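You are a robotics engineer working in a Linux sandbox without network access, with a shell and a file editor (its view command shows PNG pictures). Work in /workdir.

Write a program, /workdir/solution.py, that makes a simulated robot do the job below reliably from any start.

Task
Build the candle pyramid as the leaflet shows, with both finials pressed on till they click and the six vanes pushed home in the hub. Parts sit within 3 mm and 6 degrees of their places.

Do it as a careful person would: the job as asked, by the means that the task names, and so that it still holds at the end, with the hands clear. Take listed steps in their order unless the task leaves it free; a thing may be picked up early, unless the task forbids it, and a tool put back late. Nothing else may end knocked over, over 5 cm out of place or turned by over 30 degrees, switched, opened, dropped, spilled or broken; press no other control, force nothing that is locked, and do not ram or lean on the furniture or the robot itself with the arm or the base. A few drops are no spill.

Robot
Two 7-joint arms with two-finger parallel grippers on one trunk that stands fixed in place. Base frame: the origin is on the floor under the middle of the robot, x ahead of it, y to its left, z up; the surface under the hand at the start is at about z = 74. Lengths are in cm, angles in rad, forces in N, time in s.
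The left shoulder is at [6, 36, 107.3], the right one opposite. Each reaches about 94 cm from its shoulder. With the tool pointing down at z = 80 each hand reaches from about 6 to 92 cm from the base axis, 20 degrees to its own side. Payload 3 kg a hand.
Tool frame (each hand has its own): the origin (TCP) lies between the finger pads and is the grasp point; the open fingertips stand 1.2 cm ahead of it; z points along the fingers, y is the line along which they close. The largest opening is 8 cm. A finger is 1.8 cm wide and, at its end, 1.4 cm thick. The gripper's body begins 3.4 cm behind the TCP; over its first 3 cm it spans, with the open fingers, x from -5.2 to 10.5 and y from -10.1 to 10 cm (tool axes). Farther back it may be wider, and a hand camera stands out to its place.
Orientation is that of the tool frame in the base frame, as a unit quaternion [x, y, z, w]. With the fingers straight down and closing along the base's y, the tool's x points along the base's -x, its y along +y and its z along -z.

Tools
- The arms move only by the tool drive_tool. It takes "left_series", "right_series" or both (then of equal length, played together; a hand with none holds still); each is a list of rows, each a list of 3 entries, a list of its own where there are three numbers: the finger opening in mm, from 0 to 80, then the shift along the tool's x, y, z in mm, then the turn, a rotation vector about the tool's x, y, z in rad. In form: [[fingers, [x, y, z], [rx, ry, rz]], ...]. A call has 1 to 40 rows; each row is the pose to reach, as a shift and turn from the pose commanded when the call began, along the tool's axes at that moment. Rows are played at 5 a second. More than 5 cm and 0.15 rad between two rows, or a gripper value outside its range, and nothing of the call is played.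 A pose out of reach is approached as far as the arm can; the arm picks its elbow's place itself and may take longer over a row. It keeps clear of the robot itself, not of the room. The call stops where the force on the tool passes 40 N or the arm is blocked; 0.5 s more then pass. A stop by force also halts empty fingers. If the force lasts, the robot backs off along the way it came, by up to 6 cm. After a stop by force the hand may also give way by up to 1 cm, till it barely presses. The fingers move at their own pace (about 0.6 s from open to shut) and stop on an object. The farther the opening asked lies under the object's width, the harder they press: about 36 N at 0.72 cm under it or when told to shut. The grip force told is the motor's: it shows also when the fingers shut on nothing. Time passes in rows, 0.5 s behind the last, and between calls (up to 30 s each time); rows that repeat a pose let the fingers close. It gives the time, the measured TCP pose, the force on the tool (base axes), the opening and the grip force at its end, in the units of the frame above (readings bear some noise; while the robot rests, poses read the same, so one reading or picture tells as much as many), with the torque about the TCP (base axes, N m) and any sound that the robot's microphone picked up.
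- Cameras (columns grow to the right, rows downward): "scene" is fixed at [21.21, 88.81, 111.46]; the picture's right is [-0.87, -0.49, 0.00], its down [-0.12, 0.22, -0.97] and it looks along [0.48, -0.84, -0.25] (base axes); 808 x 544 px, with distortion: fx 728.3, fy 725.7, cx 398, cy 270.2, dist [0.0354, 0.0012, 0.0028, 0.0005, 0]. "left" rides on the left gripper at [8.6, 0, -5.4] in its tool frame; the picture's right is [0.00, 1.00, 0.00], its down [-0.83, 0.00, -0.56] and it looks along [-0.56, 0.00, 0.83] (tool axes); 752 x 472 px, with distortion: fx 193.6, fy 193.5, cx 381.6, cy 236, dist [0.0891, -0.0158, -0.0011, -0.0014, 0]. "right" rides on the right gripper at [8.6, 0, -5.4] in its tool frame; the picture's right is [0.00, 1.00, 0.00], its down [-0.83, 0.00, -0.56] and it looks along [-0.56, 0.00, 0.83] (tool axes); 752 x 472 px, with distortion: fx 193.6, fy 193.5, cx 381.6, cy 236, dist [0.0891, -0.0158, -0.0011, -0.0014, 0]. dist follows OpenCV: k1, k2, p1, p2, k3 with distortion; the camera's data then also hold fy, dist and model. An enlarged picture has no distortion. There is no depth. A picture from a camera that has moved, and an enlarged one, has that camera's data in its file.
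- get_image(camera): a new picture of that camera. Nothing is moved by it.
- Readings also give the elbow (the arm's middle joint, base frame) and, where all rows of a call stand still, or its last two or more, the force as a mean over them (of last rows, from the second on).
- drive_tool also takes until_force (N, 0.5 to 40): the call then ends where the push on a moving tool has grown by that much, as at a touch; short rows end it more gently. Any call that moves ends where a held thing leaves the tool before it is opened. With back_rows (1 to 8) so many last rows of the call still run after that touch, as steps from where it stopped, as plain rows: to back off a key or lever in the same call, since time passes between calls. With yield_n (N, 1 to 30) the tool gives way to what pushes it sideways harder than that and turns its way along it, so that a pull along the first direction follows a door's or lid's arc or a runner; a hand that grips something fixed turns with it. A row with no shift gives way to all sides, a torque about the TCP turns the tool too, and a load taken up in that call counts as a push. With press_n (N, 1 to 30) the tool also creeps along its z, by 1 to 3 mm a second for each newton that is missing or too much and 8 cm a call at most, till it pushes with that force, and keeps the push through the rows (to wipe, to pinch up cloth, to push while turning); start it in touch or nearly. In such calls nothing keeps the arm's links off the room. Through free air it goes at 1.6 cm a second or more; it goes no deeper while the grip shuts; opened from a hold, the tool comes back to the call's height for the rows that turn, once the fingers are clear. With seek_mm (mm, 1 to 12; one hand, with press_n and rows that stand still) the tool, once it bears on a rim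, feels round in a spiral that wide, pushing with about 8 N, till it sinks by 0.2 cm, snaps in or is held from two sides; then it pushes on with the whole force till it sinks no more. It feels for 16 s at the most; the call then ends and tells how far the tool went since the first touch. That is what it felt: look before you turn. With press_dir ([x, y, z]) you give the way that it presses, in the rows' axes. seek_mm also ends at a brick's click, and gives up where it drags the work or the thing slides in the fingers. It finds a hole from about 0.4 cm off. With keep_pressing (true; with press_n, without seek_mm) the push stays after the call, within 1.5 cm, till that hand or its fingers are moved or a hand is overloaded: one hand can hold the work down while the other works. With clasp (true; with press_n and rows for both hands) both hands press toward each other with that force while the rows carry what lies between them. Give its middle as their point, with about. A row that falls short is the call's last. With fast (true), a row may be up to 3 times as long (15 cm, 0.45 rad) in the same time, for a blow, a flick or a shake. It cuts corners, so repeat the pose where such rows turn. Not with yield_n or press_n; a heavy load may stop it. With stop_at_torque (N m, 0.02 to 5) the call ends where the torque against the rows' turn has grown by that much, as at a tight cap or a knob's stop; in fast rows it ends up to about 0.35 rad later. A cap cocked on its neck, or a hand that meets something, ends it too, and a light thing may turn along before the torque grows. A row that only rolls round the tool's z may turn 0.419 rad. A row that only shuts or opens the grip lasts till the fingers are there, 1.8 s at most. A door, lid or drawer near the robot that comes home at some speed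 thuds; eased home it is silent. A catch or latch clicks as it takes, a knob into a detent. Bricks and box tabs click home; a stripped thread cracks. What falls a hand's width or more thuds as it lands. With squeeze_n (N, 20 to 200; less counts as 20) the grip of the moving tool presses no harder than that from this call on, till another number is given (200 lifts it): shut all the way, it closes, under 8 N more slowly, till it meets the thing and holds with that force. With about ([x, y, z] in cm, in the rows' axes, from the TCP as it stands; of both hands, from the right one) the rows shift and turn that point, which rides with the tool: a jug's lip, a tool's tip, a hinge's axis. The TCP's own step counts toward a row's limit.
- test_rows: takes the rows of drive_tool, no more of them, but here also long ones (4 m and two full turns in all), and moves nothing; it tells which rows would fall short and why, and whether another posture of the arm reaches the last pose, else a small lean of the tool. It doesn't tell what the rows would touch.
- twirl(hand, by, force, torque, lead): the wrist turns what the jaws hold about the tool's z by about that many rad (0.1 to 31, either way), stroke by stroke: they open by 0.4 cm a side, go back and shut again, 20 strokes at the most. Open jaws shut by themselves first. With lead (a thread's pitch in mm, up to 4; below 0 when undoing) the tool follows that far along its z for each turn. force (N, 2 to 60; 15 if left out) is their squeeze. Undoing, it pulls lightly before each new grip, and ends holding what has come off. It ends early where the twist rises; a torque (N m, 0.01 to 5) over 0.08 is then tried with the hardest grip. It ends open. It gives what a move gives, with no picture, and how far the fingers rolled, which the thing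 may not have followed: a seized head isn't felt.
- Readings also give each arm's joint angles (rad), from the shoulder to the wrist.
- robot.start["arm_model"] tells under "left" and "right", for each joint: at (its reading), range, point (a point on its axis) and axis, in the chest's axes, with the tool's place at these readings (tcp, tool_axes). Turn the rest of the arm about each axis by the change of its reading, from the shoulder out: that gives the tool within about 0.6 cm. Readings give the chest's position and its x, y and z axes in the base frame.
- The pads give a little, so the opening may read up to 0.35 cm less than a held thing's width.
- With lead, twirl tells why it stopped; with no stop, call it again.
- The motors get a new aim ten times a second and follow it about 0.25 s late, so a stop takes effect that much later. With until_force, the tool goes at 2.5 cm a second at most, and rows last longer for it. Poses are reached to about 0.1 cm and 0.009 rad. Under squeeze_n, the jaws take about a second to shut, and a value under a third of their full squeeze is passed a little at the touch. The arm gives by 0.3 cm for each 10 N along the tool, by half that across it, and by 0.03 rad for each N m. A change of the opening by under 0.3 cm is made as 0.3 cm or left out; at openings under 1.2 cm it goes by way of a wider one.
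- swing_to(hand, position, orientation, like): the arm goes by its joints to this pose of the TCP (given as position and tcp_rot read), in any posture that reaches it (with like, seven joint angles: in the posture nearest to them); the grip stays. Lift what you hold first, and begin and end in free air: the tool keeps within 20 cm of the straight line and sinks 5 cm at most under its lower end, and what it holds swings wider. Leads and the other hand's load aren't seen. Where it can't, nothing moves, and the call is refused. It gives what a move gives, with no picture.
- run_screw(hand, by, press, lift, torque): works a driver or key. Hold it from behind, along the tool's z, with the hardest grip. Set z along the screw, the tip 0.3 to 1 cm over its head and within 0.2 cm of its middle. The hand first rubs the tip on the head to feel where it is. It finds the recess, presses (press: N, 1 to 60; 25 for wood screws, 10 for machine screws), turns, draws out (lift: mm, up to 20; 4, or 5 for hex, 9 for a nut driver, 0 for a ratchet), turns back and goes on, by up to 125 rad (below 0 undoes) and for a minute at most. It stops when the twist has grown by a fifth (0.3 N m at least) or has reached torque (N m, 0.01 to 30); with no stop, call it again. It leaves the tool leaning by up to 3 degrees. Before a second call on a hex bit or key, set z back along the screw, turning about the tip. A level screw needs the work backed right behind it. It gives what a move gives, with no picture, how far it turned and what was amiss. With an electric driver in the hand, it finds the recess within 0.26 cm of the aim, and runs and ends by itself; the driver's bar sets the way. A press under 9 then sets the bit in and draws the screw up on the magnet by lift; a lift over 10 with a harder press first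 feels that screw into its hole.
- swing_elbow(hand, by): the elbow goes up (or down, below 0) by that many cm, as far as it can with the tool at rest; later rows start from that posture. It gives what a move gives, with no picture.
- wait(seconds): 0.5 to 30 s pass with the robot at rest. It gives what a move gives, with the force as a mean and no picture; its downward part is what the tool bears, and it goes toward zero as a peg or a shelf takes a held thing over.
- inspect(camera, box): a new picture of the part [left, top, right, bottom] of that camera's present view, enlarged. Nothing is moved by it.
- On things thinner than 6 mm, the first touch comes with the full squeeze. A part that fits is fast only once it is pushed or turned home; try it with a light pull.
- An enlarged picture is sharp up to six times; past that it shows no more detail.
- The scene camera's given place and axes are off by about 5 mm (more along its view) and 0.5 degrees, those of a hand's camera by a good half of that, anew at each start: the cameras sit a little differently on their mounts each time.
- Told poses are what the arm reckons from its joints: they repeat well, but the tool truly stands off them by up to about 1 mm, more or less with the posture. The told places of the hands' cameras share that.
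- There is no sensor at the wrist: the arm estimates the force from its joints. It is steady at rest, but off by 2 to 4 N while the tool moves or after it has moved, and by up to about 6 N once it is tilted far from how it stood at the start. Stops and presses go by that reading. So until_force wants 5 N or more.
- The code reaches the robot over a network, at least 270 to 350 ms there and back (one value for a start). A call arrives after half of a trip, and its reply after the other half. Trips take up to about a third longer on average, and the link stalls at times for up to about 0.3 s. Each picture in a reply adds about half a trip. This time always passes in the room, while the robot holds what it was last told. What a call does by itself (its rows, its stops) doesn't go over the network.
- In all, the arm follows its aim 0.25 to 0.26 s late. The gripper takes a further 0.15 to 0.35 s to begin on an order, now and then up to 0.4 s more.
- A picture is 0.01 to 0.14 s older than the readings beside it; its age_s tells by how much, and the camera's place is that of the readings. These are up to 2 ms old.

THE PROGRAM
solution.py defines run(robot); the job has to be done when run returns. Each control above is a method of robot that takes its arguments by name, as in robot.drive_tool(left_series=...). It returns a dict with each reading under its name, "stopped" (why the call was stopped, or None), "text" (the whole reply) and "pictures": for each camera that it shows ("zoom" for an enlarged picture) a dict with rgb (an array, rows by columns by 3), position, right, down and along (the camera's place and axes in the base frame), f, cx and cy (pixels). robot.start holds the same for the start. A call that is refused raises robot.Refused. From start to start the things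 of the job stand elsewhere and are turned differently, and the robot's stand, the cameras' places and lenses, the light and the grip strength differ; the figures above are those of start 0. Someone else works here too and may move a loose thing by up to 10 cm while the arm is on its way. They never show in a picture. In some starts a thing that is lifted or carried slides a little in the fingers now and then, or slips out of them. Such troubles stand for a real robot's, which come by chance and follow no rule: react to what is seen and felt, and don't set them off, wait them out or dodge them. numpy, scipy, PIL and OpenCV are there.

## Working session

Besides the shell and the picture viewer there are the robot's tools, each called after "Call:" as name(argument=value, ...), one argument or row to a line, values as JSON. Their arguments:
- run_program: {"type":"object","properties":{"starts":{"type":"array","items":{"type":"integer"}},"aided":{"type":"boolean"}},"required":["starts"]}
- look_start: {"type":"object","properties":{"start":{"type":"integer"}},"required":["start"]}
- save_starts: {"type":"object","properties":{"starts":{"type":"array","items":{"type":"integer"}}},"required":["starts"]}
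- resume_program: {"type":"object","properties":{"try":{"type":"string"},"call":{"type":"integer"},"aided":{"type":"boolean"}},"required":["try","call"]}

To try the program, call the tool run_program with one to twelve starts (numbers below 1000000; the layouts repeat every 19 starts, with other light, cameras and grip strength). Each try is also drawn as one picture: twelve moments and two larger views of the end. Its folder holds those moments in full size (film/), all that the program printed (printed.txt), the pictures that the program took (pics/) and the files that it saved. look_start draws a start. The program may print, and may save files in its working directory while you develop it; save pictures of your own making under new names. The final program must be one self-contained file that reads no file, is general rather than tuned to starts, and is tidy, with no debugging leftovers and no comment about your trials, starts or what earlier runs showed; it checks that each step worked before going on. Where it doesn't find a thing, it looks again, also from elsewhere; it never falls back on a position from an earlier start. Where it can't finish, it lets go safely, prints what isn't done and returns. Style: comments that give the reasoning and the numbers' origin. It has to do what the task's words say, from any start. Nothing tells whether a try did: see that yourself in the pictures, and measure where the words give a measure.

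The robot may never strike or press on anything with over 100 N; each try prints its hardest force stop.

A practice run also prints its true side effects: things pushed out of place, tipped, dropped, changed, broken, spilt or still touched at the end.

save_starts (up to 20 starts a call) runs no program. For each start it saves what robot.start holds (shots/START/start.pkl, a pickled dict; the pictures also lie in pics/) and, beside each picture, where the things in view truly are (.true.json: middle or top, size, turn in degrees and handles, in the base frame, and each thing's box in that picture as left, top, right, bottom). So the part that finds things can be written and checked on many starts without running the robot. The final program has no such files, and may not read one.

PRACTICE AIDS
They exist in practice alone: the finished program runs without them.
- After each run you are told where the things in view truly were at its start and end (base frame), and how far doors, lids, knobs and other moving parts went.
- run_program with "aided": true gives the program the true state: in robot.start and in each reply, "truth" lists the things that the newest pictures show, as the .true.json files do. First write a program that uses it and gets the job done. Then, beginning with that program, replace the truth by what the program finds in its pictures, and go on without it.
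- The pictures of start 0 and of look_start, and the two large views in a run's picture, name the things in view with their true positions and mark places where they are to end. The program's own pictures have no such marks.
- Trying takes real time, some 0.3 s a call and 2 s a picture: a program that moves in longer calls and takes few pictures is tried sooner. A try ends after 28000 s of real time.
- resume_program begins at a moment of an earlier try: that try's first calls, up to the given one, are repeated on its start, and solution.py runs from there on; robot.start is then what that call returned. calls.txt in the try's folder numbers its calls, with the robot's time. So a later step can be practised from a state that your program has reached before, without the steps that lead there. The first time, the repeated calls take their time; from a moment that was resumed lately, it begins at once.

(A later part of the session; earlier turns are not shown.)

```bash
cd /workdir; cat src/h_plan.py
```

```text
# ---------------------------------------------------------------- choosing grasps

# Points of each part that the middle of the pads may take, the best first. They lie on straight
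# stretches, where a pad touches along a line and the part cannot swivel.
HOLDS = {
    BASE: [cup + 3.45 * Z for cup in CUPS],
    TURNTABLE: [14.2 * Z, 11 * Z, 6.4 * Z],
    TREE: [2.3 * Z, 3.65 * Z, 4.5 * Z],
    CANDLE: [4 * Z, 3.1 * Z],
    POST: [11.2 * Z, 4.6 * Z],
    CROSSBAR: [x * X + 1.05 * Z for x in (2.8, -2.8, 1.4, -1.4, 4.8, -4.8)],  # between its holes
    FINIAL: [1.1 * Z, 1.4 * Z],
    HUB: [1.35 * Z, 1.8 * Z],
    VANE: [5.55 * X + 0.4 * Z],  # between the rails that it lies on, and clear of their floor
}
PAD = 0.3  # the middle of the pads lies this far ahead of the TCP
SPARE = 0.35  # each finger opens this far beyond the part
PATIENCE = 90  # seconds that the search for a detour may take; one that exists turns up in far less
APPROACH = 5  # a grasp begins this far back along the fingers, where the camera sees the part well

# A hand is to take a part, with the tool at grip in the part's frame, and bring it to a place.
# It comes down offside by so much along the tool's y, so that one finger draws the part in.
Plan = collections.namedtuple("Plan", "cost part place hand grip offside posture")


class Place:
    """Where a part is to go: a pose on its seat (or in the room), and how deep it slides in."""

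    def __init__(self, model, seat, local, depth=0.0, turns=None):
        self.model, self.seat, self.local, self.depth = model, seat, local, depth
        self.out = X if model is VANE and seat else local[2, :3]  # in the part's axes
        turns = range(0, 360, model.period or 20) if turns is None else turns
        self.turns = [turn(self.out, a) for a in turns]  # all of these look alike, or will do

    @property
    def pose(self):
        return self.seat.pose @ self.local if self.seat else self.local

    def above(self, height, turned=np.eye(4)):
        """The part's pose when it has this far still to go."""
        return self.pose @ turned @ frame(height * self.out)

    def shortfall(self, part):
        return apply(inverse(self.pose), part.pose[:3, 3]) @ self.out

    def holds(self, part):
        """Whether a part is home, which the task allows 0.3 for, or a fingertip can push it there."""
        return self.shortfall(part) < {FINIAL: 0.65, VANE: 0.9}.get(self.model, 0.24)


def span(model, grip):
    """The width of a part between the pads."""
    x, y, z = apply(inverse(grip), model.points).T
    between = (abs(x) < 0.85) & (abs(z - PAD) < 0.87) & (abs(y) < 3.2)
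    return 2 * abs(y[between]).max(initial=0)


def grip_at(hold, spun=0, pitch=0, aside=0):
    """A positive pitch leans the hand with its camera on top; aside holds nearer the fingertips."""
    return frame(hold) @ turn(Z, spun) @ shift(x=aside) @ turn(Y, pitch) @ DOWN @ shift(z=-PAD)


@functools.cache
def grips(model):
    """(cost, grip) for all the ways to hold a part."""
    if model is VANE:  # the hand has to lean, or its body would meet the next vane in the hub
        leaning = [(cost, grip_at(HOLDS[VANE][0], spun, pitch))
                   for cost, spun, pitch in ((0, 180, -30), (1, 180, -25), (3, 0, 45))]
        return leaning + [(6, grip_at(5.55 * X + 0.78 * Z, spun)) for spun in (0, 180)]  # off the table
    if model is BASE:  # closing toward its middle, the pads bear its weight squarely
        return [(0, grip_at(hold, bearing(hold) + side, pitch))
                for hold in HOLDS[BASE] for side in (90, -90) for pitch in range(-30, 31, 15)]
    return [(rank / 2 + 4 * aside, grip_at(hold, spun, pitch, aside * np.sign(pitch)))
            for rank, hold in enumerate(HOLDS[model]) for spun in range(0, 360, 20 if model.round else 180)
            for pitch in np.arange(-135, 136, 7.5) for aside in (0, 0.35, 0.6)
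            if abs(pitch) > 40 or not (aside or pitch % 15)]


def way_out(model, pose):
    """A vane leaves the hub along its length, an upright part along its axis, any other upward."""
    if model is VANE and pose[2, 3] > TABLE + 15:
        return pose[:3, 0]
    return pose[:3, 2] if pose[2, 2] > 0.99 else Z


def levelled(model, pose):
    """The same pose of a round thing that lies, turned about its axis so that its y is level."""
    if not model.round or model.period or pose[2, 2] > 0.999:
        return pose
    return pose @ turn(Z, bearing(pose[2, :2]))


class Planner:
    """Weighs the ways to take a part and to bring it to a place; slack is given up of the room."""

    def __init__(self, arms, part, place, slack=0.0):
        self.part, self.model, self.place, self.slack = part, part.model, place, slack
        self.others, self.balks = arms.obstacles([part]), arms.balks
        self.known = {}

    def ease(self, hand, tool, onward, room):
        """(cost, posture) for a pose that the hand fits at with this much room."""
        key = hand, (tool.round(1) + 0).tobytes()
            self.known[key] = self.others.posture(hand, tool, onward)
        cost, joints = self.known[key]
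        return cost + 4 * max(0.6 - room + self.slack, 0), joints

    def room(self, tools, gap):
        least = np.inf
        for tool in tools:
            if any(norm(tool[:3, 3] - balk[:3, 3]) < 1.5 and remoteness(tool, balk) < 1.5 for balk in self.balks):
                return -1
            least = min(least, self.others.hand_room(tool, gap) + self.slack)
            if least < 0:
                break
        return least

    def taking(self, pose, grip, offside):
        """(tool, the poses before and after it, room for the hand)."""
        width = span(self.model, grip)
        gap, way = width + 2 * (SPARE + abs(offside)), [shift(0, offside, -z) for z in (0, 1.5, 3, APPROACH)]
        tools = [pose @ grip @ step for step in way]
        lifted = frame(2.5 * way_out(self.model, pose)) @ tools[0]
        room = self.room(tools, gap)
        if room > 0:
            own = (Gripper(grip @ step, gap).room(self.model.skin) for step in way)
            room = min(room, self.room([lifted], width)) if min(own) > 0 else -1
        return tools[0], [tools[-1], lifted], room

    def placing(self, grip, turned):
        """The same for setting the part in."""
        tool = self.place.above(0, turned) @ grip
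        key = (tool.round(1) + 0).tobytes()
            width, heights = span(self.model, grip), np.linspace(0, self.place.depth + 2, 4)[1:]
            hovers = [self.place.above(height, turned) @ grip for height in heights]
            room = self.room([tool @ shift(z=-z) for z in (0, 2, 4)], width + 2 * SPARE)
            room = min(room, self.room(hovers, width)) if room > 0 else room
            self.known[key] = tool, [hovers[-1], tool @ shift(z=-4)], room

    def best_turn(self, hand, grip):
        """(cost, turn, posture) of the easiest way to place the part with this grip."""
        best = np.inf, None, None
        for turned in self.place.turns:
            tool, onward, room = self.placing(grip, turned)
            if room > 0:
                cost, joints = self.ease(hand, tool, onward, room)
                if cost < best[0]:
                    best = cost, turned, joints
        return best

    def candidates(self, pose):
        """(cost, grip, offside), the least leaning first; no hand points up, or closes up and down."""
        found = []
        for cost, grip in grips(self.model):
            here, there = (p[2, :3] @ grip[:3, :3] for p in (pose, self.place.pose))
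            if max(here[2], there[2]) < 0.1 and abs(here[1]) < 0.4:
                cost += (angle(here, -Z) + angle(there, -Z)) / 50 + 3 * abs(here[1])
                # A crossbar that lies close to the leaflet or the wall leaves no room over itself.
                found += [(cost + 1.5 * abs(offside), grip, offside)
                          for offside in ((0, 1.3, -1.3, 2.5, -2.5) if self.model is CROSSBAR else (0,))]
        return sorted(found, key=lambda candidate: candidate[0])

    def plan(self, pose=None):
        """The best plan for the part as it lies, or if it lay at this pose; None if there is none."""
        pose, best, least = self.part.pose if pose is None else pose, None, np.inf
        hands = [hand for hand in HANDS if norm(apply(pose, self.model.middle) - SHOULDER[hand]) < 100]
        for cost, grip, offside in self.candidates(pose) if hands else ():
            if cost + 3 > least:  # two easy postures cost about 3 together
                break
            tool, onward, room = self.taking(pose, grip, offside)
            for hand in hands if room > 0 else ():
                there = self.best_turn(hand, grip)[0]
                if cost + there + 1.5 < least:
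                    here, joints = self.ease(hand, tool, onward, room)
                    if cost + here + there < least:
                        least = cost + here + there
                        best = Plan(least, self.part, self.place, hand, grip, offside, joints)
        return best


def room_at(spots, points, table):
    """How far each spot of the table is from these points, and from the table's near edge."""
    return np.minimum(cKDTree(points[:, :2]).query(spots)[0], spots[:, 0] - table[0, 0] + 4)


def building_site(arms, base):
    """The best place for the base, near both hands and with room all round; None if it can stay."""
    spots = np.array([base.pose[:2, 3], *itertools.product(range(41, 65), range(-18, 19))], float)
    # A hand that takes a round part needs some 8 cm beside it, as it can turn its thin side to the
    # pyramid. At a vane or the crossbar it has no such choice.
    room = room_at(spots, arms.obstacles([base]).points, arms.table) - BASE.radius
    hands = [Gripper(part.pose @ min(grips(part.model), key=lambda grip: grip[0] + grip[1][2, 2])[1], 4).skin
             for part in arms.things if part.model in (VANE, CROSSBAR)]
    clash = 11.5 - room_at(spots, np.vstack(hands + [np.zeros(3)]), arms.table)  # the fan reaches 10.2
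    cost = (norm(spots - (48, 0)) / 6) ** 2 + ((8 - room).clip(0) / 2.5) ** 2 + 10 * clash.clip(0)
    cost[1:] += 3 + 100 * (room[1:] < 1.5) + 100 * (spots[1:, 0] < arms.table[0, 0] + 11)
    if cost.argmin() == 0:  # moving it is worth it only for a clear gain
        return None
    return Place(BASE, None, shift(*spots[cost.argmin()], TABLE), turns=range(0, 360, 20))


def waiting_poses(arms, part):
    """Poses on free spots of the table in which a part can wait for another grasp."""
    spots = np.array(list(itertools.product(range(36, 72, 2), range(-44, 45, 2))), float)
    room = room_at(spots, arms.obstacles([part]).points, arms.table + 8) - part.model.radius
    cost = norm(spots - (50, 22 * np.sign(part.middle[1]))) / 8 + (11 - room).clip(0)
    order = np.argsort(cost)[:(room > 3).sum()]
    for spot in spots[order[thinned(spots[order], 16)][:3]]:
        for tilt in tilts(part.model):
            # A tree or a post that has fallen would hardly stay upright on its peg again.
            if tilt or part.model not in (TREE, POST) or part.pose[2, 2] > 0.9:
                rest = levelled(part.model, resting(part.model, tilt))
                rest = frame(-apply(rest, part.model.middle) * (1, 1, 0)) @ rest
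                yaws = range(0, 360, 30) if tilt or not part.model.round else [0]
                yield [shift(*spot) @ turn(Z, yaw) @ rest for yaw in yaws]


def detour(arms, part, place, slack):
    """A plan to lay a part down so that a second grasp can bring it to its place."""
    if not Planner(arms, part, Place(part.model, None, part.pose, turns=[0]), slack).plan():
        return None  # it cannot even be taken up
    onward, deadline = Planner(arms, part, place, slack), time.process_time() + PATIENCE
    for poses in [arms.vacated] if part.model is VANE else waiting_poses(arms, part):
        plans = [(onward.plan(pose), pose) for pose in poses if time.process_time() < deadline]
        for _, pose in sorted((pair for pair in plans if pair[0]), key=lambda pair: pair[0].cost)[:4]:
            turns = range(0, 360, 20) if part.model.round and pose[2, 2] > 0.999 else [0]
            plan = Planner(arms, part, Place(part.model, None, pose, turns=turns), slack).plan()
            if plan:
                return plan
    return None


def turning_grip(arms, thing, degrees):
    """(hand, grip, posture) to turn the turntable by its spindle, or the hub between its vanes."""
    hold = (2.35 if thing.model is HUB else 14.7) * Z  # over the vanes, and over the crossbar
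    obstacles, best = arms.obstacles(), (np.inf, None, None, None)
    for hand, spun in itertools.product(HANDS, range(0, 360, 60)):
        grip = grip_at(hold, spun)
        start, middle, end = (thing.pose @ turn(Z, degrees * share) @ grip for share in (0, 0.5, 1))
        cost, joints = obstacles.posture(hand, middle, [start, end])
        if cost < best[0]:
            best = cost, hand, grip, joints
    if best[1] is None:
        raise Trouble(f"no hand can turn the {thing.model.name}")
    return best[1:]
```

```bash
cd /workdir; cat src/i_watch.py
```

```text
# ---------------------------------------------------------------- keeping track of the parts

# Poses (x, y, height over the table, turn) from which one hand sees its half of the table, and how
# they are changed from one look to the next, so that nothing stays hidden in the same way.
OUTLOOKS = np.array([(40, 28, 31, 0), (55, 10, 31, 55), (68, 28, 30, 0), (60, 32, 31, -70),
                     (58, 18, 31, -175)])
CHANGES = [(0, 0, 0, 0), (-5, -11, 1, 25), (6, 7, -2, 40)]

# The leaflet's steps: a part, what it is fitted to and where on that, how far up (a vane: out) its
# origin then sits, and how deep it slides in.
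STEPS = [
    (TURNTABLE, BASE, [turn(Z, 90)], 1.3, 1.6),
    (TREE, TURNTABLE, [frame(hole) for hole in TREE_HOLES], 2.03, 0.9),
    (CANDLE, BASE, [frame(cup) for cup in CUPS], 2.4, 1.4),
    (POST, BASE, [frame(hole) for hole in POST_HOLES], 1.1, 1.3),
    (CROSSBAR, BASE, [np.eye(4)], 12.9, 5.1),
    (FINIAL, POST, [np.eye(4)], 13.1, 1.0),
    (HUB, TURNTABLE, [turn(Z, 30)], 15.25, 1.45),
    (VANE, HUB, SLOTS, -1.44, 1.44),
]
GRASP_TIME = 5.3  # seconds from the last picture till the fingers meet a part
FAIR, SURE = 0.72, 0.88  # shares of edges that fit: a wrong pose seldom gets the one, never the other

# The base is heavy enough to pry the pads apart, and they turn it till a cup's facets lie flat.
SAGS = [turn(X, sag) @ turn(Z, spun) @ turn(Y, tipped)
        for tipped in (0, 4, -4) for spun in sorted(range(-16, 17, 4), key=abs) for sag in (4, -4)]


@functools.cache
def slips(reach, step, degrees):
    """The ways that a part may slide and swivel between the pads, the slightest first."""
    slides = np.arange(-reach, reach + 0.01, step)
    changes = [shift(x, 0, z) @ turn(Y, a) for x in slides for z in slides for a in range(-30, 31, degrees)]
    return sorted(changes, key=lambda change: norm(difference(np.eye(4), change) * (1, 1, 1, 3, 3, 3)))


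def creeping(part):
    """A turntable that leans on its rim rocks, and may so travel by a few mm each second."""
    return part.model is TURNTABLE and 0.8 < part.pose[2, 2] < 0.99


def surroundings(thing, margin):
    return (thing.skin[::7, None] + margin * np.vstack([np.eye(3), -np.eye(3)])).reshape(-1, 3)


class Watcher(Arms):
    """Finds the parts and measures them: on the table, in the fingers and in the pyramid."""

    def __init__(self, robot):
        super().__init__(robot)
        self.surveys = 0
        self.tint = {}  # the table's colour in each hand's camera

    # ---- what is known

    def loose(self, model):
        held = [thing for thing, _ in self.load.values()]
        return [thing for thing in self.things if thing.model is model and not thing.seat and thing not in held]

    def riders(self, seat):
        return [thing for thing in self.things if thing.seat is seat]

    def turning_with(self, thing):
        """The trees of the turntable or the vanes of the hub; they show how it is turned."""
        return [rider for rider in self.riders(thing) if rider.model in (TREE, VANE)]

    def forget(self, thing):
        for rider in self.riders(thing):
            self.forget(rider)
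        self.things = [other for other in self.things if other is not thing]

    def screens(self, *seen):
        """All that may stand in front of these things in a picture."""
        return [thing for thing in self.things if thing not in seen]

    def places(self):
        """All the places on what has been built, in the leaflet's order."""
        built = [thing for thing in self.things if thing.seat] + self.loose(BASE)
        return [Place(model, seat, spot @ frame(level * (X if model is VANE else Z)), depth)
                for model, kind, spots, level, depth in STEPS
                for seat in built if seat.model is kind for spot in spots]

    def occupant(self, place):
        middle = apply(place.pose, place.model.middle)  # those of neighbours are 5.8 or more apart
        return next((thing for thing in self.riders(place.seat)
                     if thing.model is place.model and norm(thing.middle - middle) < 2.9), None)

    def next_places(self):
        """The empty places of the first step that is not finished."""
        empty = [place for place in self.places() if not self.occupant(place)]
        return [place for place in empty if place.model is empty[0].model]

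    # ---- the whole table

    def wide_views(self, hand):
        self.park(OTHER[hand])
        views = []
        for x, y, height, yaw in OUTLOOKS + CHANGES[self.surveys % len(CHANGES)]:
            if self.reach(hand, shift(x, y * SIDE[hand], TABLE + height) @ turn(Z, yaw * SIDE[hand]) @ DOWN):
                views.append(self.wide_view(hand))
        if len(views) < 3:
            raise Trouble(f"the {hand} hand cannot look over the table")
        self.tint[hand] = table_chroma(views)
        for view in views:
            view.colours = classify(view, self.tint[hand])
        return views

    def survey(self):
        """Looks over the table, forgets loose parts that have gone, and finds those that lack."""
        try:
            votes = Votes([view for hand in HANDS if hand not in self.load for view in self.wide_views(hand)])
        finally:
            self.surveys += 1
        if not self.things:
            self.table = votes.table
        for part in [part for model in KIT for part in self.loose(model)]:
            seen = Thing(part.model, part.pose)
            if self.riders(part):
                self.track(part, votes.showing(part))
            elif len(votes.showing(part)) > 2 and (
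                    merit(seen, votes, self.things, part) < 0.42 or norm(seen.middle - part.middle) > 1):
                self.forget(part)
        if any(self.riders(base) for base in self.loose(BASE)) or lacking(self.things, TURNTABLE) and self.loose(BASE):
            self.inspect()
        for _ in range(4):  # what a closer look rules out keeps its pixels, so it is not found again
            find_all(votes, self.things)
            if all([self.examine(thing) for thing in self.things if not thing.sure]):
                break
        note("survey", [(m.name, lacking(self.things, m)) for m in list(KIT) + list(FIXTURES) if lacking(self.things, m)])

    def track(self, base, views):
        """Follows a base that has been pushed or moved, with all that stands on it."""
        seen = Thing(BASE, base.pose)
        if views and fit(seen, views, looseness(base), 0.6, self.screens(base)) < 0.6:
            slide(seen, views, (12, 12, 0), 0.6)
            spin(seen, views)
            self.put(base, squared(seen))
            fit(seen, views, looseness(base), 0.6, self.screens(base))
        self.put(base, squared(seen))

    # ---- single parts

    def examine(self, part):
        """Takes a closer look at a part that the wide pictures left in doubt."""
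        views = self.look_round(surroundings(part, 1.5), 2, 60, 14 + 2 * part.model.radius)
        part.sure = True
        if views and not self.measure(part, views):
            self.forget(part)
        return part in self.things

    def seek(self, hand, part):
        """Looks at once for a part that has left its spot, as it may still be on the move.

        One picture has to do, since two would not agree about a moving thing; it is given the
        three votes that a cell needs. Someone may have taken the part 10 cm, and it may have tipped.
        """
        self.forget(part)
        area = (part.middle[:2] + [[-20], [20]]).clip(*self.table)
        for rise, spun in ((0, 0), (6, 35), (3, -70)):
            if rise and not self.reach(hand, shift(z=rise) @ self.tool(hand) @ turn(Z, spun)):
                break
            view, known = self.wide_view(hand), list(self.things)
            view.colours = classify(view, self.tint[hand])
            votes = Votes([view] * 3, area)
            for thing in known:
                votes.claim(thing)
            find(votes, part.model, 1, known)
            note("seek", part.model.name, part.middle, known[-1].model is part.model and known[-1].middle)
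            if known[-1] not in self.things:
                self.things.append(part)
                return self.put(part, known[-1].pose)
        raise Trouble(f"the {part.model.name} is not where it was")

    def sight(self, hand, part):
        """Measures a part that is about to be taken, and gives it the pose that it will have by then."""
        track = []
        for _ in range(2):
            if creeping(part):
                self.call("wait", seconds=0.5)  # for the time, which a picture does not tell
            if not self.measure(part, [self.close_view(hand, surroundings(part, 1.2 + 2 * creeping(part)))]):
                self.seek(hand, part)
                return False
            if not creeping(part):
                return True
            track.append(np.r_[apply(part.pose, 2.4 * Z)[:2], self.readings["time"]])  # of the disc
        *way, lapse = track[1] - track[0]
        note("creep", np.array(way), lapse)
        self.put(part, shift(*np.multiply(way, GRASP_TIME / max(lapse, 1.5))) @ part.pose)
        return True

    def measure(self, part, views):
        """Measures a loose part in close pictures; False if they do not show it."""
        model, screens = part.model, self.screens(part)
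        floor = max(part.skin[:, 2].min() - TABLE, 0)
        lying = [turn(Z, yaw) @ resting(model, tilt, floor) for tilt in tilts(model) if model in (FINIAL, TREE, CANDLE)
                 for yaw in range(0, 360, 20 if tilt else 360)]
        # Close pictures tell little of depth, so height and tilt are let go only if that fits
        # better. A small part may also lie in quite another way than it was taken to.
        trials = [(part.pose, (0.5, 0.5, 0.06, 0.7, 0.7, 5)), (part.pose, (0.5, 0.5, 0.4, 6, 6, 5))]
        trials += [(shift(*(part.middle - apply(pose, model.middle))[:2]) @ pose, (0.5, 0.5, 0.1, 3, 3, 12))
                   for pose in lying]
        best, pose = 0.0, None
        for number, (start, spread) in enumerate(trials):
            if best > 0.87 or number == 2 and best > 0.65:
                break
            seen = Thing(model, start)
            if creeping(part):
                slide(seen, views, (4, 4, 0), 0.3, screens)
            slide(seen, views, (0.9, 0.9, 0), 0.15, screens)
            if number == 1 and model in (TURNTABLE, POST):  # a slight lean takes their tips far off
                lean(seen, views, 6, apply(seen.pose, 2.4 * Z), screens)
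            share = fit(seen, views, spread, 0.35, screens, frame(seen.middle)) - 0.12 * (number > 1)
            if share > best + (0.08 if number == 1 else 0):
                best, pose = share, seen.pose
        note("look", part, views, Thing(model, part.pose if pose is None else pose), best)
        if best > 0.52:
            self.put(part, pose)
        return best > 0.52

    def check_load(self, hand):
        if self.gap(hand) < 0.2:  # the thinnest hold, the spindle, is 0.6 wide
            self.lose(hand)
        return self.load[hand][0]

    def measure_load(self, hand, views, enough=SURE):
        """Measures how a part sits in the fingers; False if the pictures do not show it there."""
        part, tool = self.check_load(hand), self.tool(hand)
        screens, pads = self.screens(part), tool @ shift(z=PAD)
        seen, rival = Thing(part.model, part.pose), Thing(part.model, part.pose)
        share = fit(seen, views, (0.15, 0.03, 0.15, 1, 4, 1), 0.2, screens, pads)
        if share < enough:
            def changed(changes):
                return [pads @ change @ inverse(pads) @ part.pose for change in changes]
            if part.model is BASE:
                starts, how = changed(SAGS), ((0.3, 0.05, 0.3, 5, 6, 8), 0.8)
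            else:
                scan(rival, views, changed(slips(1.2, 0.2, 3)), 0.2, screens)
                starts, how = [rival.pose] + changed(slips(0.6, 0.3, 6)), ((0.3, 0.05, 0.3, 1, 6, 2), 0.3)
            rival_share = best_fit(rival, starts, enough, views, *how, screens, pads)
            if rival_share > share + 0.08:
                seen, share = rival, rival_share
        note("load", part, views, seen, share, pads)
        if share > 0.45:
            self.load[hand] = part, inverse(tool) @ seen.pose
            self.follow()
        return share > 0.45

    # ---- the pyramid

    def find_turn(self, thing, views):
        """The turntable and the hub turn at a touch; their holes, or what is in these, tell how far."""
        if thing.model not in (TURNTABLE, HUB):
            return
        riders, turns = self.turning_with(thing), np.arange(-58, 61, 2)
        seen, screens = united(thing, riders), self.screens(thing, *riders)
        poses = [thing.pose @ turn(Z, a) for a in turns]
        dark = [sum(darkness(Thing(seen.model, pose), view, screens) for view in views) for pose in poses]
        starts = [poses[np.argmax(dark - 0.001 * abs(turns))] if max(dark) > 0.3 else thing.pose]
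        if riders:
            scan(seen, views, poses, 0.25, screens)
            starts.append(seen.pose)
        if best_fit(seen, starts, SURE, views, (0.1, 0.1, 0.05, 0.5, 0.5, 4), 0.35, screens) > 0.45:
            self.put(thing, seen.pose)

    def measure_seat(self, seat, views, with_riders=False, afresh=False):
        """Measures a piece of the pyramid; the base can slide, and the others lean or turn."""
        spread = {BASE: (0.3, 0.3, 0.08, 0.2, 0.2, 2), TURNTABLE: (0.08, 0.08, 0.06, 1, 1, 10),
                  HUB: (0.2, 0.2, 0.1, 1, 1, 5)}.get(seat.model, (0.08, 0.08, 0.06, 0.7, 0.7, 0.1))
        riders = self.turning_with(seat) if with_riders else []
        seen, screens = united(seat, riders), self.screens(seat, *riders)
        if sum(len(view.lines(seen, screens)) for view in views) < 40:
            return  # too little of it shows to tell anything
        share = fit(seen, views, spread, 0.35, screens)
        if share < (SURE if afresh else FAIR):  # it may be farther off than a fit reaches
            rival = Thing(seen.model, seat.pose)
            slide(rival, views, (1.5, 1.5, 0), 0.15, screens)
            rival_share = fit(rival, views, spread, 0.35, screens)
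            if rival_share > share + 0.07:
                seen, share = rival, rival_share
        note("seat", seat, views, seen, share)
        if (with_riders or seat.model is HUB) and (afresh or share < FAIR):
            if share > 0.5:  # its outline fits however it is turned
                self.put(seat, seen.pose)
            self.find_turn(seat, views)
            note("turn", np.degrees(difference(seen.pose, seat.pose)[5]))
            seen.pose = seat.pose
            share = fit(seen, views, spread, 0.2, screens)
        if share < 0.5:
            raise Trouble(f"the {seat.model.name} is not where it was")
        self.put(seat, seen.pose)

    def gauge(self, part, place, views):
        """(share of edges that fit, pose) of a part that is in its place but may stand out of it."""
        turned = turn(Z, 0 if part.model is VANE else bearing((inverse(place.pose) @ part.pose)[:3, 0]))
        screens = self.screens(part, *self.turning_with(part))
        seen = Thing(part.model, place.above(0, turned))
        if sum(len(view.lines(seen, screens)) for view in views) < 40:
            return np.nan, seen.pose  # too little of it shows to tell anything
        starts = [place.above(height, turned) for height in np.arange(0, place.depth, 0.45)]
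        share = best_fit(seen, starts, FAIR, views, np.r_[0.1 + 0.3 * place.out, 3, 3, 3],
                         0.45 if part.model is VANE else 0.3, screens, seen.pose)
        note("gauge", Thing(part.model, place.above(0, turned)), views, seen, share)
        # The trees show how the turntable is turned, so they are kept true to their holes.
        return share, place.above(place.shortfall(seen)) if part.model is TREE else seen.pose

    def confirm(self, part, place, views):
        """Takes a look from all sides, unless these pictures show a part home that was just fitted."""
        self.find_turn(part, views)
        share, pose = self.gauge(part, place, views)
        if share > 0.55 and place.holds(Thing(part.model, pose)):
            self.put(part, pose)
        else:
            self.inspect(part)

    def inspect(self, suspect=None):
        """Checks the pyramid from three sides; gives whether all that was fitted is still home.

        A part that has gone is forgotten, and one that stands out counts as loose again if it can
        be taken out by itself. A part that slipped from the fingers may have fallen into its place.
        """
        (base,), sound = self.loose(BASE), True
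        fitted = [(self.occupant(place), place) for place in self.places() if self.occupant(place)]
        ghosts = [(Thing(place.model, place.pose), place) for place in self.next_places()
                  if lacking(self.things, place.model)]
        views = self.look_round(np.vstack([base.skin] + [part.skin for part, _ in fitted + ghosts]), 3, 45, 32)
        if not views:
            raise Trouble("no hand can look at the pyramid")
        self.measure_seat(base, views[:1])
        for view in views[1:]:  # each pose of the arm errs in its own way, which the base reveals
            seen = Thing(BASE, base.pose)
            fit(seen, [view], (0.2, 0.2, 0.1, 0.15, 0.15, 0.4), 0.35, self.screens(base))
            view.pose = base.pose @ inverse(seen.pose) @ view.pose
        for part, place in fitted:
            if part not in self.things:
                continue
            self.find_turn(part, views)
            share, pose = self.gauge(part, place, views)
            if share < 0.3:
                self.forget(part)
            elif share > 0.45:
                self.put(part, pose)
                doubted = part is suspect or share > FAIR and part.model in (TREE, CANDLE)
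                if doubted and not place.holds(part):
                    part.seat = None
            sound &= part in self.things and part.seat is not None
        for part, place in ghosts:
            share, part.pose = self.gauge(part, place, views)
            if share > 0.65 and lacking(self.things, part.model):
                part.seat = place.seat if place.holds(part) else None
                self.things.append(part)
        return sound
```

```bash
cd /workdir; cat tmp/ev.sh; bash tmp/ev.sh 029_start33 170 | tail -60; cat devtail.py | head -120
```

```text
# events of a run without the routine lines
grep -v -E "^[0-9]+ (seat|load|miss|gap|look|gauge|down|press|short|lay|calibrate|plan|align|HEARD snap|FORCE drive_tool drive<press)" runs/$1/dev.txt | cut -c1-${2:-150} | awk '{k=$0; sub(/^[0-9]+ /,"",k); if (seen[k]++<1) print}'
128 survey []
839 STOP drive_tool drive<push_in<insert<bring<carry stopped in row 6 (right hand): the force on the tool changed by as much as  [-2.  1.  1.] [-2. -0. -0.]
911 SETBACK the hub has slipped out of the fingers
1304 SETBACK not all the parts have been found
1375 survey [('vane', 1)]
1412 turn 4.80
1429 turn 15.68
1437 turn 13.12
1456 HEARD thud
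1468 SETBACK no vane is to be seen
1532 SETBACK no hand can bring a vane to its place
1864 end 2123.93 393.13


import pickle as _pk, time as _tm, traceback as _tb
np.set_printoptions(precision=2, suppress=True, linewidth=220)
_B = []; _N = [0]; _LOG = open("dev.txt", "w"); _T0 = _tm.time()
_i0 = Arms.__init__
def _init(self, robot): _i0(self, robot); _B.append(self)
Arms.__init__ = _init
def _state(b):
    ix = lambda t: b.things.index(t) if t in b.things else None
    return dict(things=[(t.model.name, t.pose, ix(t.seat)) for t in b.things], table=b.table, mount=b.mount, reckoned=b.reckoned, opening=b.opening,
                load={h: (ix(t), g) for h, (t, g) in b.load.items()}, readings={k: v for k, v in b.readings.items() if k not in ("pictures", "truth", "arm_model")},
                more=dict(tint=b.tint, balks=b.balks, sited=b.sited, surveys=b.surveys, vacated=b.vacated))
def note(kind, *a):
    if kind in ("drift", "merit"): return
    b = _B[-1]; out = []
    if kind == "turn" and abs(a[0]) < 1.5: return
    if kind == "SETBACK" and not isinstance(a[0], Trouble): print(_tb.format_exc()[-700:])
    if kind in ("look", "load", "seat", "gauge"):
        part, views, seen, share = a[:4]; _N[0] += 1
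        ref = a[4] if len(a) > 4 else part.pose if kind == "gauge" else frame(part.pose[:3, 3])
        ch = inverse(ref) @ seen.pose @ inverse(part.pose) @ ref; d = difference(np.eye(4), ch)
        out = [f"#{_N[0]}", part.model.name, f"{share:.2f}", d[:3], np.degrees(d[3:]).round(1)]
        v = views[0]; im = v.rgb[..., ::-1].copy()
        P, n, uv, c = v.match(seen, 0.06, [s for s in b.screens() if s is not part and norm(s.middle - seen.middle) > .3 and (getattr(s, 'seat', None) is not part or seen.model is part.model)])
        for q in np.round(v.project(apply(seen.pose, P))[0]).astype(int): cv2.circle(im, (int(q[0]), int(q[1])), 1, (0, 255, 0), -1)
        cv2.putText(im, f"{_N[0]} {kind} {part.model.name} {share:.2f}", (5, 25), 0, .8, (0, 0, 255), 2)
        cv2.imwrite(f"o{_N[0]:03d}.jpg", im, [1, 75])
        if share < .72 or kind == "gauge" and len(views) == 1:
            _pk.dump(dict(kind=kind, state=_state(b), part=(part.model.name, part.pose), seen=seen.pose,
                      views=[dict(jpg=cv2.imencode(".jpg", v.rgb, [1, 98])[1], f=v.f, cx=v.centre[0], cy=v.centre[1], pose=v.pose, hands=[(g.pose, 2*g.centres[0,1]-1.45) for g in v.hands]) for v in views]), open(f"o{_N[0]:03d}.pkl", "wb"))
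    elif kind == "plan":
        p = a[0]; grip = p.grip
        out = [p.part.model.name, p.part.middle.round(1), f"{p.cost:.1f}", f"cpu{_tm.process_time():.0f}", p.hand, grip[:3, 3], f"pitch {np.degrees(np.arctan2(grip[2,0], -grip[2,2])):.0f}", p.offside or "", "" if p.place.seat else f"-> {p.place.pose[:2, 3].round()}"]
    else:
        for x in a:
            if isinstance(x, dict) and "text" in x:
                extra = [l[:90] for l in x["text"].split("\n") if l and not l.startswith(("left_", "right_", "chest", "time", "left joints", "right joints", "stops so far", "stopped in"))]
                out += [x["stopped"] and x["stopped"][:75], np.array(x["left_ft_force"]).round(), np.array(x["right_ft_force"]).round(), *extra]
            elif isinstance(x, np.ndarray) and x.shape == (6,): out += [x[:3], np.degrees(x[3:]).round(1)]
            elif isinstance(x, float): out.append(f"{x:.2f}")
            else: out.append(x)
    print(f"{b.readings['time']:.0f}", kind, *out, file=_LOG, flush=True)
_c0 = Arms.call
def _call(self, name, **k):
    try: r = _c0(self, name, **k)
    except self.robot.Refused as e: note("REFUSED", name, str(e)[:120]); raise
    if r.get("heard"): note("HEARD", r["heard"])
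    if name != "inspect" and "press_n" not in k and (r["stopped"] or max(norm(np.array(r[h + "_ft_force"])) for h in HANDS) > 13):
        note("STOP" if r["stopped"] else "FORCE", name, "<".join(f.name for f in _tb.extract_stack()[-2:-7:-1]), r)
    return r
Arms.call = _call
class _Out(BaseException): pass
_h0 = Obstacles.hand_room
def _hr(self, *a):
    if _tm.time() - _T0 > 4200 or _tm.process_time() > 1100: raise _Out("dev watchdog")
    return _h0(self, *a)
Obstacles.hand_room = _hr
_s0 = Builder.step
def _step(self):
    _pk.dump(_state(self), open(f"state_{self.readings['time']:.1f}.pkl", "wb")); return _s0(self)
Builder.step = _step
_run = run
def run(robot):
    try: _run(robot)
    except BaseException: print(_tb.format_exc()[-900:])
    note("end", _tm.time() - _T0, _tm.process_time()); _pk.dump(_state(_B[-1]), open("state_end.pkl", "wb"))
```

```bash
cd /workdir; awk '$1>=1150 && $1<=1540' runs/029_start33/dev.txt | cut -c1-150; ls runs/029_start33 | grep -v -E "^o[0-9]|^state" ; cat tmp/mont.py
```

```text
1151 seat #238 hub 0.98 [ 0.26 -0.17  0.02] [ 0.6  0.3 -0.7]
1151 gauge #239 vane 0.97 [0.14 0.06 0.05] [-0.3  2.8 -3.5]
1151 plan vane [ 63.2 -23.1  75.3] 8.7 cpu234 right [ 5.7  -0.    0.66] pitch -30  
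1159 look #240 vane 1.00 [-0.02  0.05  0.03] [-0.  0.  0.]
1165 gap 2.72 2.80 23.50
1166 load #241 vane 0.98 [ 0.02 -0.   -0.05] [-0.4 -0.1 -0.2]
1171 seat #242 hub 0.94 [-0.05 -0.02 -0.  ] [-0.1  0.2  0.5]
1171 load #243 vane 0.99 [ 0.26 -0.01 -0.13] [-0.5  0.1  0.2]
1171 miss [-1.98 -0.04 -0.06] [0.6 0.3 0.4]
1173 seat #244 hub 0.94 [-0.01 -0.    0.01] [ 0.  -0.  -0.1]
1173 load #245 vane 1.00 [ 0.02 -0.   -0.02] [-0.  0.  0.]
1173 miss [-0.04  0.01 -0.02] [ 0.2 -0.1  0. ]
1176 seat #246 hub 0.89 [0.19 0.06 0.03] [-0.  -0.   0.2]
1176 load #247 vane 0.99 [ 0. -0. -0.] [-0.  0.  0.]
1176 short 0.64 [0.64 0.02 0.03] [-0.2  0.  -0.2]
1178 seat #248 hub 0.92 [-0.21 -0.05 -0.02] [-0.4  2.2  0.1]
1178 load #249 vane 0.99 [ 0.  0. -0.] [ 0. -0.  0.]
1178 short -0.04 [-0.04  0.01 -0.01] [-0.1 -2.3  1.1]
1182 seat #250 hub 0.93 [ 0.04 -0.04  0.  ] [-0.2  0.5  1.3]
1182 gauge #251 vane 0.97 [0.01 0.05 0.03] [-0.2  2.  -3.4]
1182 plan vane [ 63.2 -28.1  75.3] 9.1 cpu237 right [ 5.7  -0.    0.66] pitch -30  
1188 look #252 vane 0.99 [-0.02  0.02  0.05] [-0.1  0.1  0.1]
1194 gap 2.72 2.80 24.20
1195 load #253 vane 0.98 [ 0.   -0.    0.04] [0.7 0.  0.1]
1222 seat #254 hub 0.90 [-0.    0.09 -0.05] [ 0.1 -0.1  0.2]
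1222 load #255 vane 0.97 [-0.03  0.01  0.02] [ 0.1 -0.  -0.1]
1222 miss [-1.78  0.   -0.12] [-0.   0.4  0.1]
1224 seat #256 hub 0.90 [ 0.03 -0.01 -0.03] [ 0. -0.  0.]
1224 load #257 vane 0.98 [-0.01 -0.    0.  ] [-0. -0.  0.]
1224 miss [0.02 0.02 0.02] [ 0.1 -0.4  0. ]
1227 seat #258 hub 0.86 [-0.04  0.04  0.01] [ 0.   0.1 -0.6]
1227 load #259 vane 0.99 [ 0.01 -0.   -0.01] [-0.  0. -0.]
1227 short 0.92 [0.92 0.01 0.01] [0.1 0.  0.9]
1230 seat #260 hub 0.86 [0.14 0.22 0.03] [-0.1 -0.5 -0.4]
1230 load #261 vane 0.98 [ 0.   -0.   -0.01] [-0.1 -0.4  0. ]
1230 short -0.03 [-0.03 -0.01  0.01] [-0.2  0.7  0.1]
1234 seat #262 hub 0.86 [-0.09 -0.26 -0.05] [ 0.8 -1.   0.1]
1234 gauge #263 vane 0.92 [0.11 0.07 0.04] [ 0.   2.3 -3. ]
1234 plan vane [ 63.2 -33.1  75.3] 9.0 cpu242 right [ 5.7  -0.    0.66] pitch -30  
1243 look #264 vane 1.00 [-0.03  0.06  0.05] [-0.1  0.1  0.1]
1250 gap 2.75 2.80 24.20
1251 load #265 vane 0.99 [-0.01 -0.   -0.08] [-0.1 -0.1  0.2]
1273 seat #266 hub 0.91 [-0.08 -0.12  0.11] [-0.3  0.   0.6]
1273 load #267 vane 0.98 [-0.01 -0.    0.  ] [ 0.  -0.1  0. ]
1273 miss [-1.8   0.04  0.07] [0.2 0.5 0.1]
1276 seat #268 hub 0.89 [ 0.04  0.04 -0.02] [ 0.1 -0.  -0.2]
1276 load #269 vane 0.98 [-0. -0.  0.] [-0.  0. -0.]
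1276 miss [ 0.04 -0.03 -0.  ] [-0.3 -0.2 -0.2]
1279 seat #270 hub 0.88 [ 0.   -0.03 -0.  ] [ 0.1 -0.  -0.4]
1279 load #271 vane 0.97 [ 0.01 -0.   -0.01] [-0. -0.  0.]
1279 short 0.89 [0.89 0.03 0.03] [-0.1  0.5  0.1]
1282 seat #272 hub 0.83 [-0.03 -0.27  0.02] [-1.6  0.9 -0.1]
1282 load #273 vane 0.98 [ 0. -0. -0.] [ 0.  -0.2  0.1]
1282 short -0.01 [-0.01 -0.02  0.  ] [-0.4 -1.3  1.4]
1285 seat #274 hub 0.84 [ 0.    0.21 -0.  ] [0.5 0.9 1.2]
1285 gauge #275 vane 0.60 [ 0.97 -0.01  0.13] [-1.2 -1.9 -1.6]
1304 seat #276 base 0.94 [-0.01 -0.02  0.02] [-0.   0.  -0.1]
1304 gauge #277 turntable 0.76 [0.01 0.01 0.06] [ 0.1 -0.  -0.5]
1304 gauge #278 tree 0.89 [-0.05  0.01  0.  ] [ 0.2 -0.1 -0. ]
1304 gauge #279 tree 0.91 [-0.02 -0.01 -0.  ] [ 0.5  0.2 -0. ]
1304 gauge #280 tree 0.95 [ 0.03  0.08 -0.01] [0.6 0.4 0. ]
1304 gauge #281 candle 0.79 [-0.06 -0.01 -0.03] [-0.4  0.3  0. ]
1304 gauge #282 candle 0.84 [-0.01 -0.01 -0.04] [-0.1  0.  -0. ]
1304 gauge #283 candle 0.71 [ 0.01  0.06 -0.  ] [-0.1  0.1 -0. ]
1304 gauge #284 candle 0.67 [ 0.04 -0.01 -0.09] [ 0.1 -0.2  0. ]
1304 gauge #285 post 0.86 [ 0.   -0.01 -0.03] [ 0.2 -0.3 -0. ]
1304 gauge #286 post 0.81 [-0.    0.   -0.05] [ 0.1 -0.1 -0. ]
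1304 gauge #287 crossbar 0.72 [-0.04 -0.01  0.11] [-3.5 -0.1  0. ]
1304 gauge #288 finial 0.94 [-0.02  0.06  0.14] [0.5 0.4 0. ]
1304 gauge #289 finial 0.92 [ 0.   -0.01  0.16] [ 0.1 -0.2  0. ]
1304 gauge #290 hub 0.72 [ 0.04 -0.04 -0.05] [-2.7 -1.3  0.3]
1304 gauge #291 vane 0.91 [0.15 0.04 0.07] [-0.5  2.5 -4.3]
1304 gauge #292 vane 0.83 [-0.01  0.04  0.07] [ 0.1  2.3 -3.8]
1304 gauge #293 vane 0.21 [ 0.08 -0.06  0.04] [ 3.2  0.5 -2.6]
1304 gauge #294 vane 0.84 [0.01 0.05 0.02] [-0.2  2.  -4.1]
1304 gauge #295 vane 0.76 [-0.01  0.03  0.03] [-0.3  1.8 -3.6]
1304 SETBACK not all the parts have been found
1375 seat #296 base 0.96 [-0.03  0.01  0.  ] [-0.   0.1  0.3]
1375 gauge #297 turntable 0.75 [0.01 0.   0.06] [-0.1 -0.1 -0.6]
1375 gauge #298 tree 0.92 [-0.04  0.04  0.01] [ 0.3 -0.3  0. ]
1375 gauge #299 tree 0.91 [-0.04 -0.02  0.02] [0.6 0.4 0. ]
1375 gauge #300 tree 0.86 [ 0.03  0.07 -0.  ] [0.6 0.6 0. ]
1375 gauge #301 candle 0.80 [-0.05 -0.02 -0.03] [-0.6  0.2  0. ]
1375 gauge #302 candle 0.85 [ 0.01 -0.03 -0.  ] [-0.1  0.   0. ]
1375 gauge #303 candle 0.72 [ 0.    0.04 -0.01] [-0.4 -0.2  0. ]
1375 gauge #304 candle 0.69 [ 0.04 -0.03 -0.09] [-0.2 -0.3 -0. ]
1375 gauge #305 post 0.86 [-0.02  0.01 -0.05] [ 0.2 -0.1  0. ]
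1375 gauge #306 post 0.83 [-0.01  0.01 -0.04] [ 0.1 -0.   0. ]
1375 gauge #307 crossbar 0.73 [-0.02 -0.02  0.12] [-3.3 -0.1 -0. ]
1375 gauge #308 finial 0.94 [-0.01  0.04  0.16] [ 0.1 -0.3  0. ]
1375 gauge #309 finial 0.96 [-0.02 -0.    0.17] [-0.1 -0.5 -0. ]
1375 gauge #310 hub 0.72 [ 0.04 -0.03 -0.04] [-2.6 -1.4 -0.3]
1375 gauge #311 vane 0.92 [0.14 0.04 0.07] [-0.7  2.7 -4.1]
1375 gauge #312 vane 0.87 [-0.01  0.05  0.07] [ 0.1  2.5 -3.7]
1375 gauge #313 vane 0.83 [0.02 0.06 0.02] [-0.3  2.1 -3.9]
1375 gauge #314 vane 0.77 [-0.04  0.02  0.03] [-0.3  1.8 -3.2]
1375 gauge #315 vane 0.25 [0.15 0.01 0.01] [ 1.8  1.3 -4.6]
1375 gauge #316 vane 0.12 [-0.36 -0.06  0.04] [-1.3 -0.4 -1.2]
1375 survey [('vane', 1)]
1375 plan vane [ 63.2 -38.1  75.3] 5.9 cpu272 right [ 5.7  -0.    0.66] pitch -30  
1391 look #317 vane 0.98 [-0.06  0.06  0.03] [-0.1  0.1  0.1]
1397 gap 2.72 2.80 24.50
1398 load #318 vane 0.99 [ 0.06 -0.   -0.05] [-0.1 -0.   0. ]
1406 seat #319 hub 0.91 [-0.01  0.05  0.01] [-0.1  0.2  0.3]
1406 load #320 vane 0.97 [ 0.  0. -0.] [ 0.1 -0.2  0. ]
1406 miss [-1.74 -0.01 -0.1 ] [-0.5 -0.1  0.6]
1409 seat #321 hub 0.77 [ 0.04 -0.01  0.01] [-0.8  0.2  1.7]
1409 load #322 vane 0.98 [ 0.01  0.   -0.01] [-0.  -0.8  0. ]
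1409 miss [ 0.1   0.03 -0.13] [-0.5 -0.4  1.8]
1410 seat #323 hub 0.74 [ 0.06  0.01 -0.03] [0.2 0.8 0.2]
1410 load #324 vane 0.96 [ 0. -0. -0.] [-0.  0.  0.]
1410 miss [-0.04  0.09 -0.08] [-0.3  0.8 -0.1]
1412 seat #325 hub 0.70 [0.06 0.01 0.07] [0.8 0.7 1.1]
1412 turn 4.80
1412 load #326 vane 0.97 [ 0. -0. -0.] [ 0.  -0.2  0. ]
1412 miss [ 0.08  0.36 -0.25] [1.  3.7 4.5]
1415 seat #327 hub 0.83 [ 0.14 -0.02 -0.05] [-0.9  0.1  1.9]
1415 load #328 vane 0.97 [-0.  0. -0.] [-0.  -0.5  0. ]
1415 miss [ 0.12  0.1  -0.11] [-0.6  0.2  1.7]
1416 seat #329 hub 0.77 [ 0.06 -0.06 -0.  ] [-0.2 -0.2 -1.1]
1416 load #330 vane 0.95 [-0. -0. -0.] [-0.  -0.3  0. ]
1416 miss [ 0.06 -0.04 -0.01] [-0.2 -1.2 -0.5]
1419 seat #331 hub 0.60 [-0.19  0.02  0.14] [ 0.4 -0.2 -2.8]
1419 load #332 vane 0.95 [-0.   -0.   -0.01] [ 0.  -0.9  0. ]
1419 short 1.14 [ 1.14  0.21 -0.09] [-0.2  2.5  3.2]
1429 seat #333 hub 0.59 [-0.07 -0.08 -0.09] [-0.1 -0.4  0.7]
1429 turn 15.68
1429 load #334 vane 0.95 [ 0.01  0.   -0.02] [-0.1 -2.4  0. ]
1429 miss [-1.76  0.78 -0.84] [ 2.2  4.3 14.3]
1437 seat #335 hub 0.77 [ 0.   -0.03 -0.01] [-1.  -0.2 -0.1]
1437 turn 13.12
1437 load #336 vane 0.91 [-0.  0. -0.] [ 0.  -0.1 -0. ]
1437 miss [-1.67  0.68 -0.39] [ 1.2  6.1 11.7]
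1441 seat #337 hub 0.93 [0.01 0.02 0.02] [0.2 0.1 3.9]
1441 load #338 vane 0.85 [-0.  0.  0.] [ 0. -0.  0.]
1441 miss [-0.01  0.17 -0.18] [0.3 2.  3.3]
1442 seat #339 hub 0.89 [ 0.01 -0.04  0.01] [0.  0.7 2.8]
1442 load #340 vane 0.87 [ 0. -0. -0.] [-0.  -0.1  0. ]
1442 miss [-0.01  0.1  -0.18] [0.5 1.6 2. ]
1444 seat #341 hub 0.89 [-0.02  0.13  0.  ] [-0.3  0.9  1.8]
1444 load #342 vane 0.90 [ 0.    0.   -0.01] [-0.  -0.9  0. ]
1444 miss [-0.02  0.12 -0.18] [-0.4  1.1  1.2]
1446 seat #343 hub 0.83 [-0.03 -0.01 -0.01] [0.2 0.3 2.8]
1446 load #344 vane 0.93 [-0.   -0.   -0.01] [-0. -1.  0.]
1446 miss [-0.03  0.12 -0.18] [0.2 0.5 2.5]
1447 seat #345 hub 0.89 [-0.06  0.02  0.02] [-0.3  0.   2.3]
1447 load #346 vane 0.95 [ 0.   -0.   -0.01] [-0.  -0.5  0. ]
1447 miss [-0.04  0.14 -0.18] [0.1 0.3 1.9]
1449 seat #347 hub 0.89 [ 0.03  0.11 -0.01] [-0.3  0.2  1.3]
1449 load #348 vane 0.96 [ 0.   -0.   -0.01] [-0.1 -0.9  0. ]
1449 miss [-0.02  0.15 -0.18] [-0.1  0.1  0.9]
1452 seat #349 hub 0.86 [-0.5   0.07  0.04] [-0.3 -2.8  3.3]
1452 load #350 vane 0.96 [ 0.01 -0.   -0.03] [-0.1 -2.7  0.1]
1452 short 1.36 [ 1.36 -0.31  0.23] [ 0.4  3.2 -4.5]
1456 HEARD thud
1456 seat #351 hub 0.83 [ 0.59 -0.3  -0.06] [ 2.  -1.3  4.5]
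1456 load #352 vane 0.98 [ 0. -0. -0.] [-0.1 -0.   0. ]
1456 miss [-1.13 -0.17  0.11] [2.3 0.3 4.5]
1459 seat #353 hub 0.89 [0.02 0.02 0.01] [ 0.   0.  -0.2]
1459 load #354 vane 0.96 [-0.01  0.    0.01] [ 0. -0.  0.]
1459 miss [ 0.01 -0.01  0.01] [ 0.1  0.1 -0.3]
1461 seat #355 hub 0.88 [-0.03 -0.02  0.01] [ 0.1 -0.4 -0.9]
1461 load #356 vane 0.97 [ 0. -0. -0.] [-0. -0. -0.]
1461 short 0.91 [0.91 0.02 0.04] [0.3 1.2 0.5]
1464 seat #357 hub 0.91 [-0.28 -0.06  0.02] [-0.5  2.   0.1]
1464 load #358 vane 0.96 [-0.  0.  0.] [ 0.  -0.1 -0. ]
1464 short -0.08 [-0.08 -0.03 -0.02] [-0.  -1.6  1. ]
1468 seat #359 hub 0.90 [ 0.27  0.03 -0.03] [-0.5  0.9  1.7]
1468 gauge #360 vane 0.99 [0.17 0.06 0.04] [-0.9  1.9 -4.1]
1468 SETBACK no vane is to be seen
1532 seat #361 base 0.92 [0.02 0.07 0.02] [-0.   0.1  0.3]
1532 gauge #362 turntable 0.75 [ 0.   -0.    0.06] [-0.1 -0.1 -0.4]
1532 gauge #363 tree 0.92 [-0.05  0.03 -0.01] [ 0.3 -0.3 -0. ]
1532 gauge #364 tree 0.87 [-0.02 -0.04  0.05] [ 0.6  0.7 -0. ]
1532 gauge #365 tree 0.91 [0.07 0.06 0.01] [ 0.8  0.1 -0. ]
1532 gauge #366 candle 0.68 [-0.06 -0.02 -0.02] [-0.7  0.5 -0. ]
1532 gauge #367 candle 0.86 [-0.   -0.02 -0.01] [-0.1  0.1 -0. ]
1532 gauge #368 candle 0.76 [ 0.01  0.06 -0.  ] [ 0.  -0.3 -0. ]
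1532 gauge #369 candle 0.81 [ 0.01 -0.05 -0.12] [-0.2 -0.3 -0. ]
1532 gauge #370 post 0.95 [-0.01  0.03 -0.05] [ 0.3 -0.2 -0. ]
1532 gauge #371 post 0.84 [-0.02 -0.02 -0.05] [-0.  0. -0.]
1532 gauge #372 crossbar 0.70 [0.02 0.01 0.11] [-3.4 -0.1 -0.1]
1532 gauge #373 finial 0.93 [-0.02  0.08  0.15] [-0.1 -0.5  0. ]
1532 gauge #374 finial 0.86 [-0.01 -0.02  0.17] [-0.3 -0.1 -0. ]
1532 gauge #375 hub 0.80 [ 0.03 -0.02 -0.05] [-2.1 -1.5 -0.6]
1532 gauge #376 vane 0.92 [0.17 0.06 0.06] [-0.3  3.2 -4. ]
1532 gauge #377 vane 0.79 [-0.01  0.06  0.04] [ 1.5  2.6 -3.3]
1532 gauge #378 vane 0.86 [0.08 0.06 0.02] [-0.3  2.6 -3.6]
1532 gauge #379 vane 0.92 [0.07 0.02 0.01] [-0.7  2.4 -3. ]
1532 gauge #380 vane 0.80 [-0.02 -0.02  0.03] [-0.7  2.3 -2.3]
1532 gauge #381 vane 0.22 [ 0.08 -0.06  0.03] [-0.3  0.   1.1]
1532 survey []
1532 SETBACK no hand can bring a vane to its place
calls.txt
dev.txt
film
film.png
pics
printed.txt
solution.py
import sys, cv2, numpy as np
run = sys.argv[1]; ims = [cv2.resize(cv2.imread(f"/workdir/runs/{run}/o{int(n):03d}.jpg"), (620, 389), interpolation=cv2.INTER_AREA) for n in sys.argv[2:]]
while len(ims) % 2: ims.append(np.zeros_like(ims[0]))
cv2.imwrite("/workdir/tmp/m.jpg", np.vstack([np.hstack(ims[i:i+2]) for i in range(0, len(ims), 2)]))
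```

```bash
cd /workdir; python3 tmp/mont.py 029_start33 275 293 319 331
```

```text
(no output)
```

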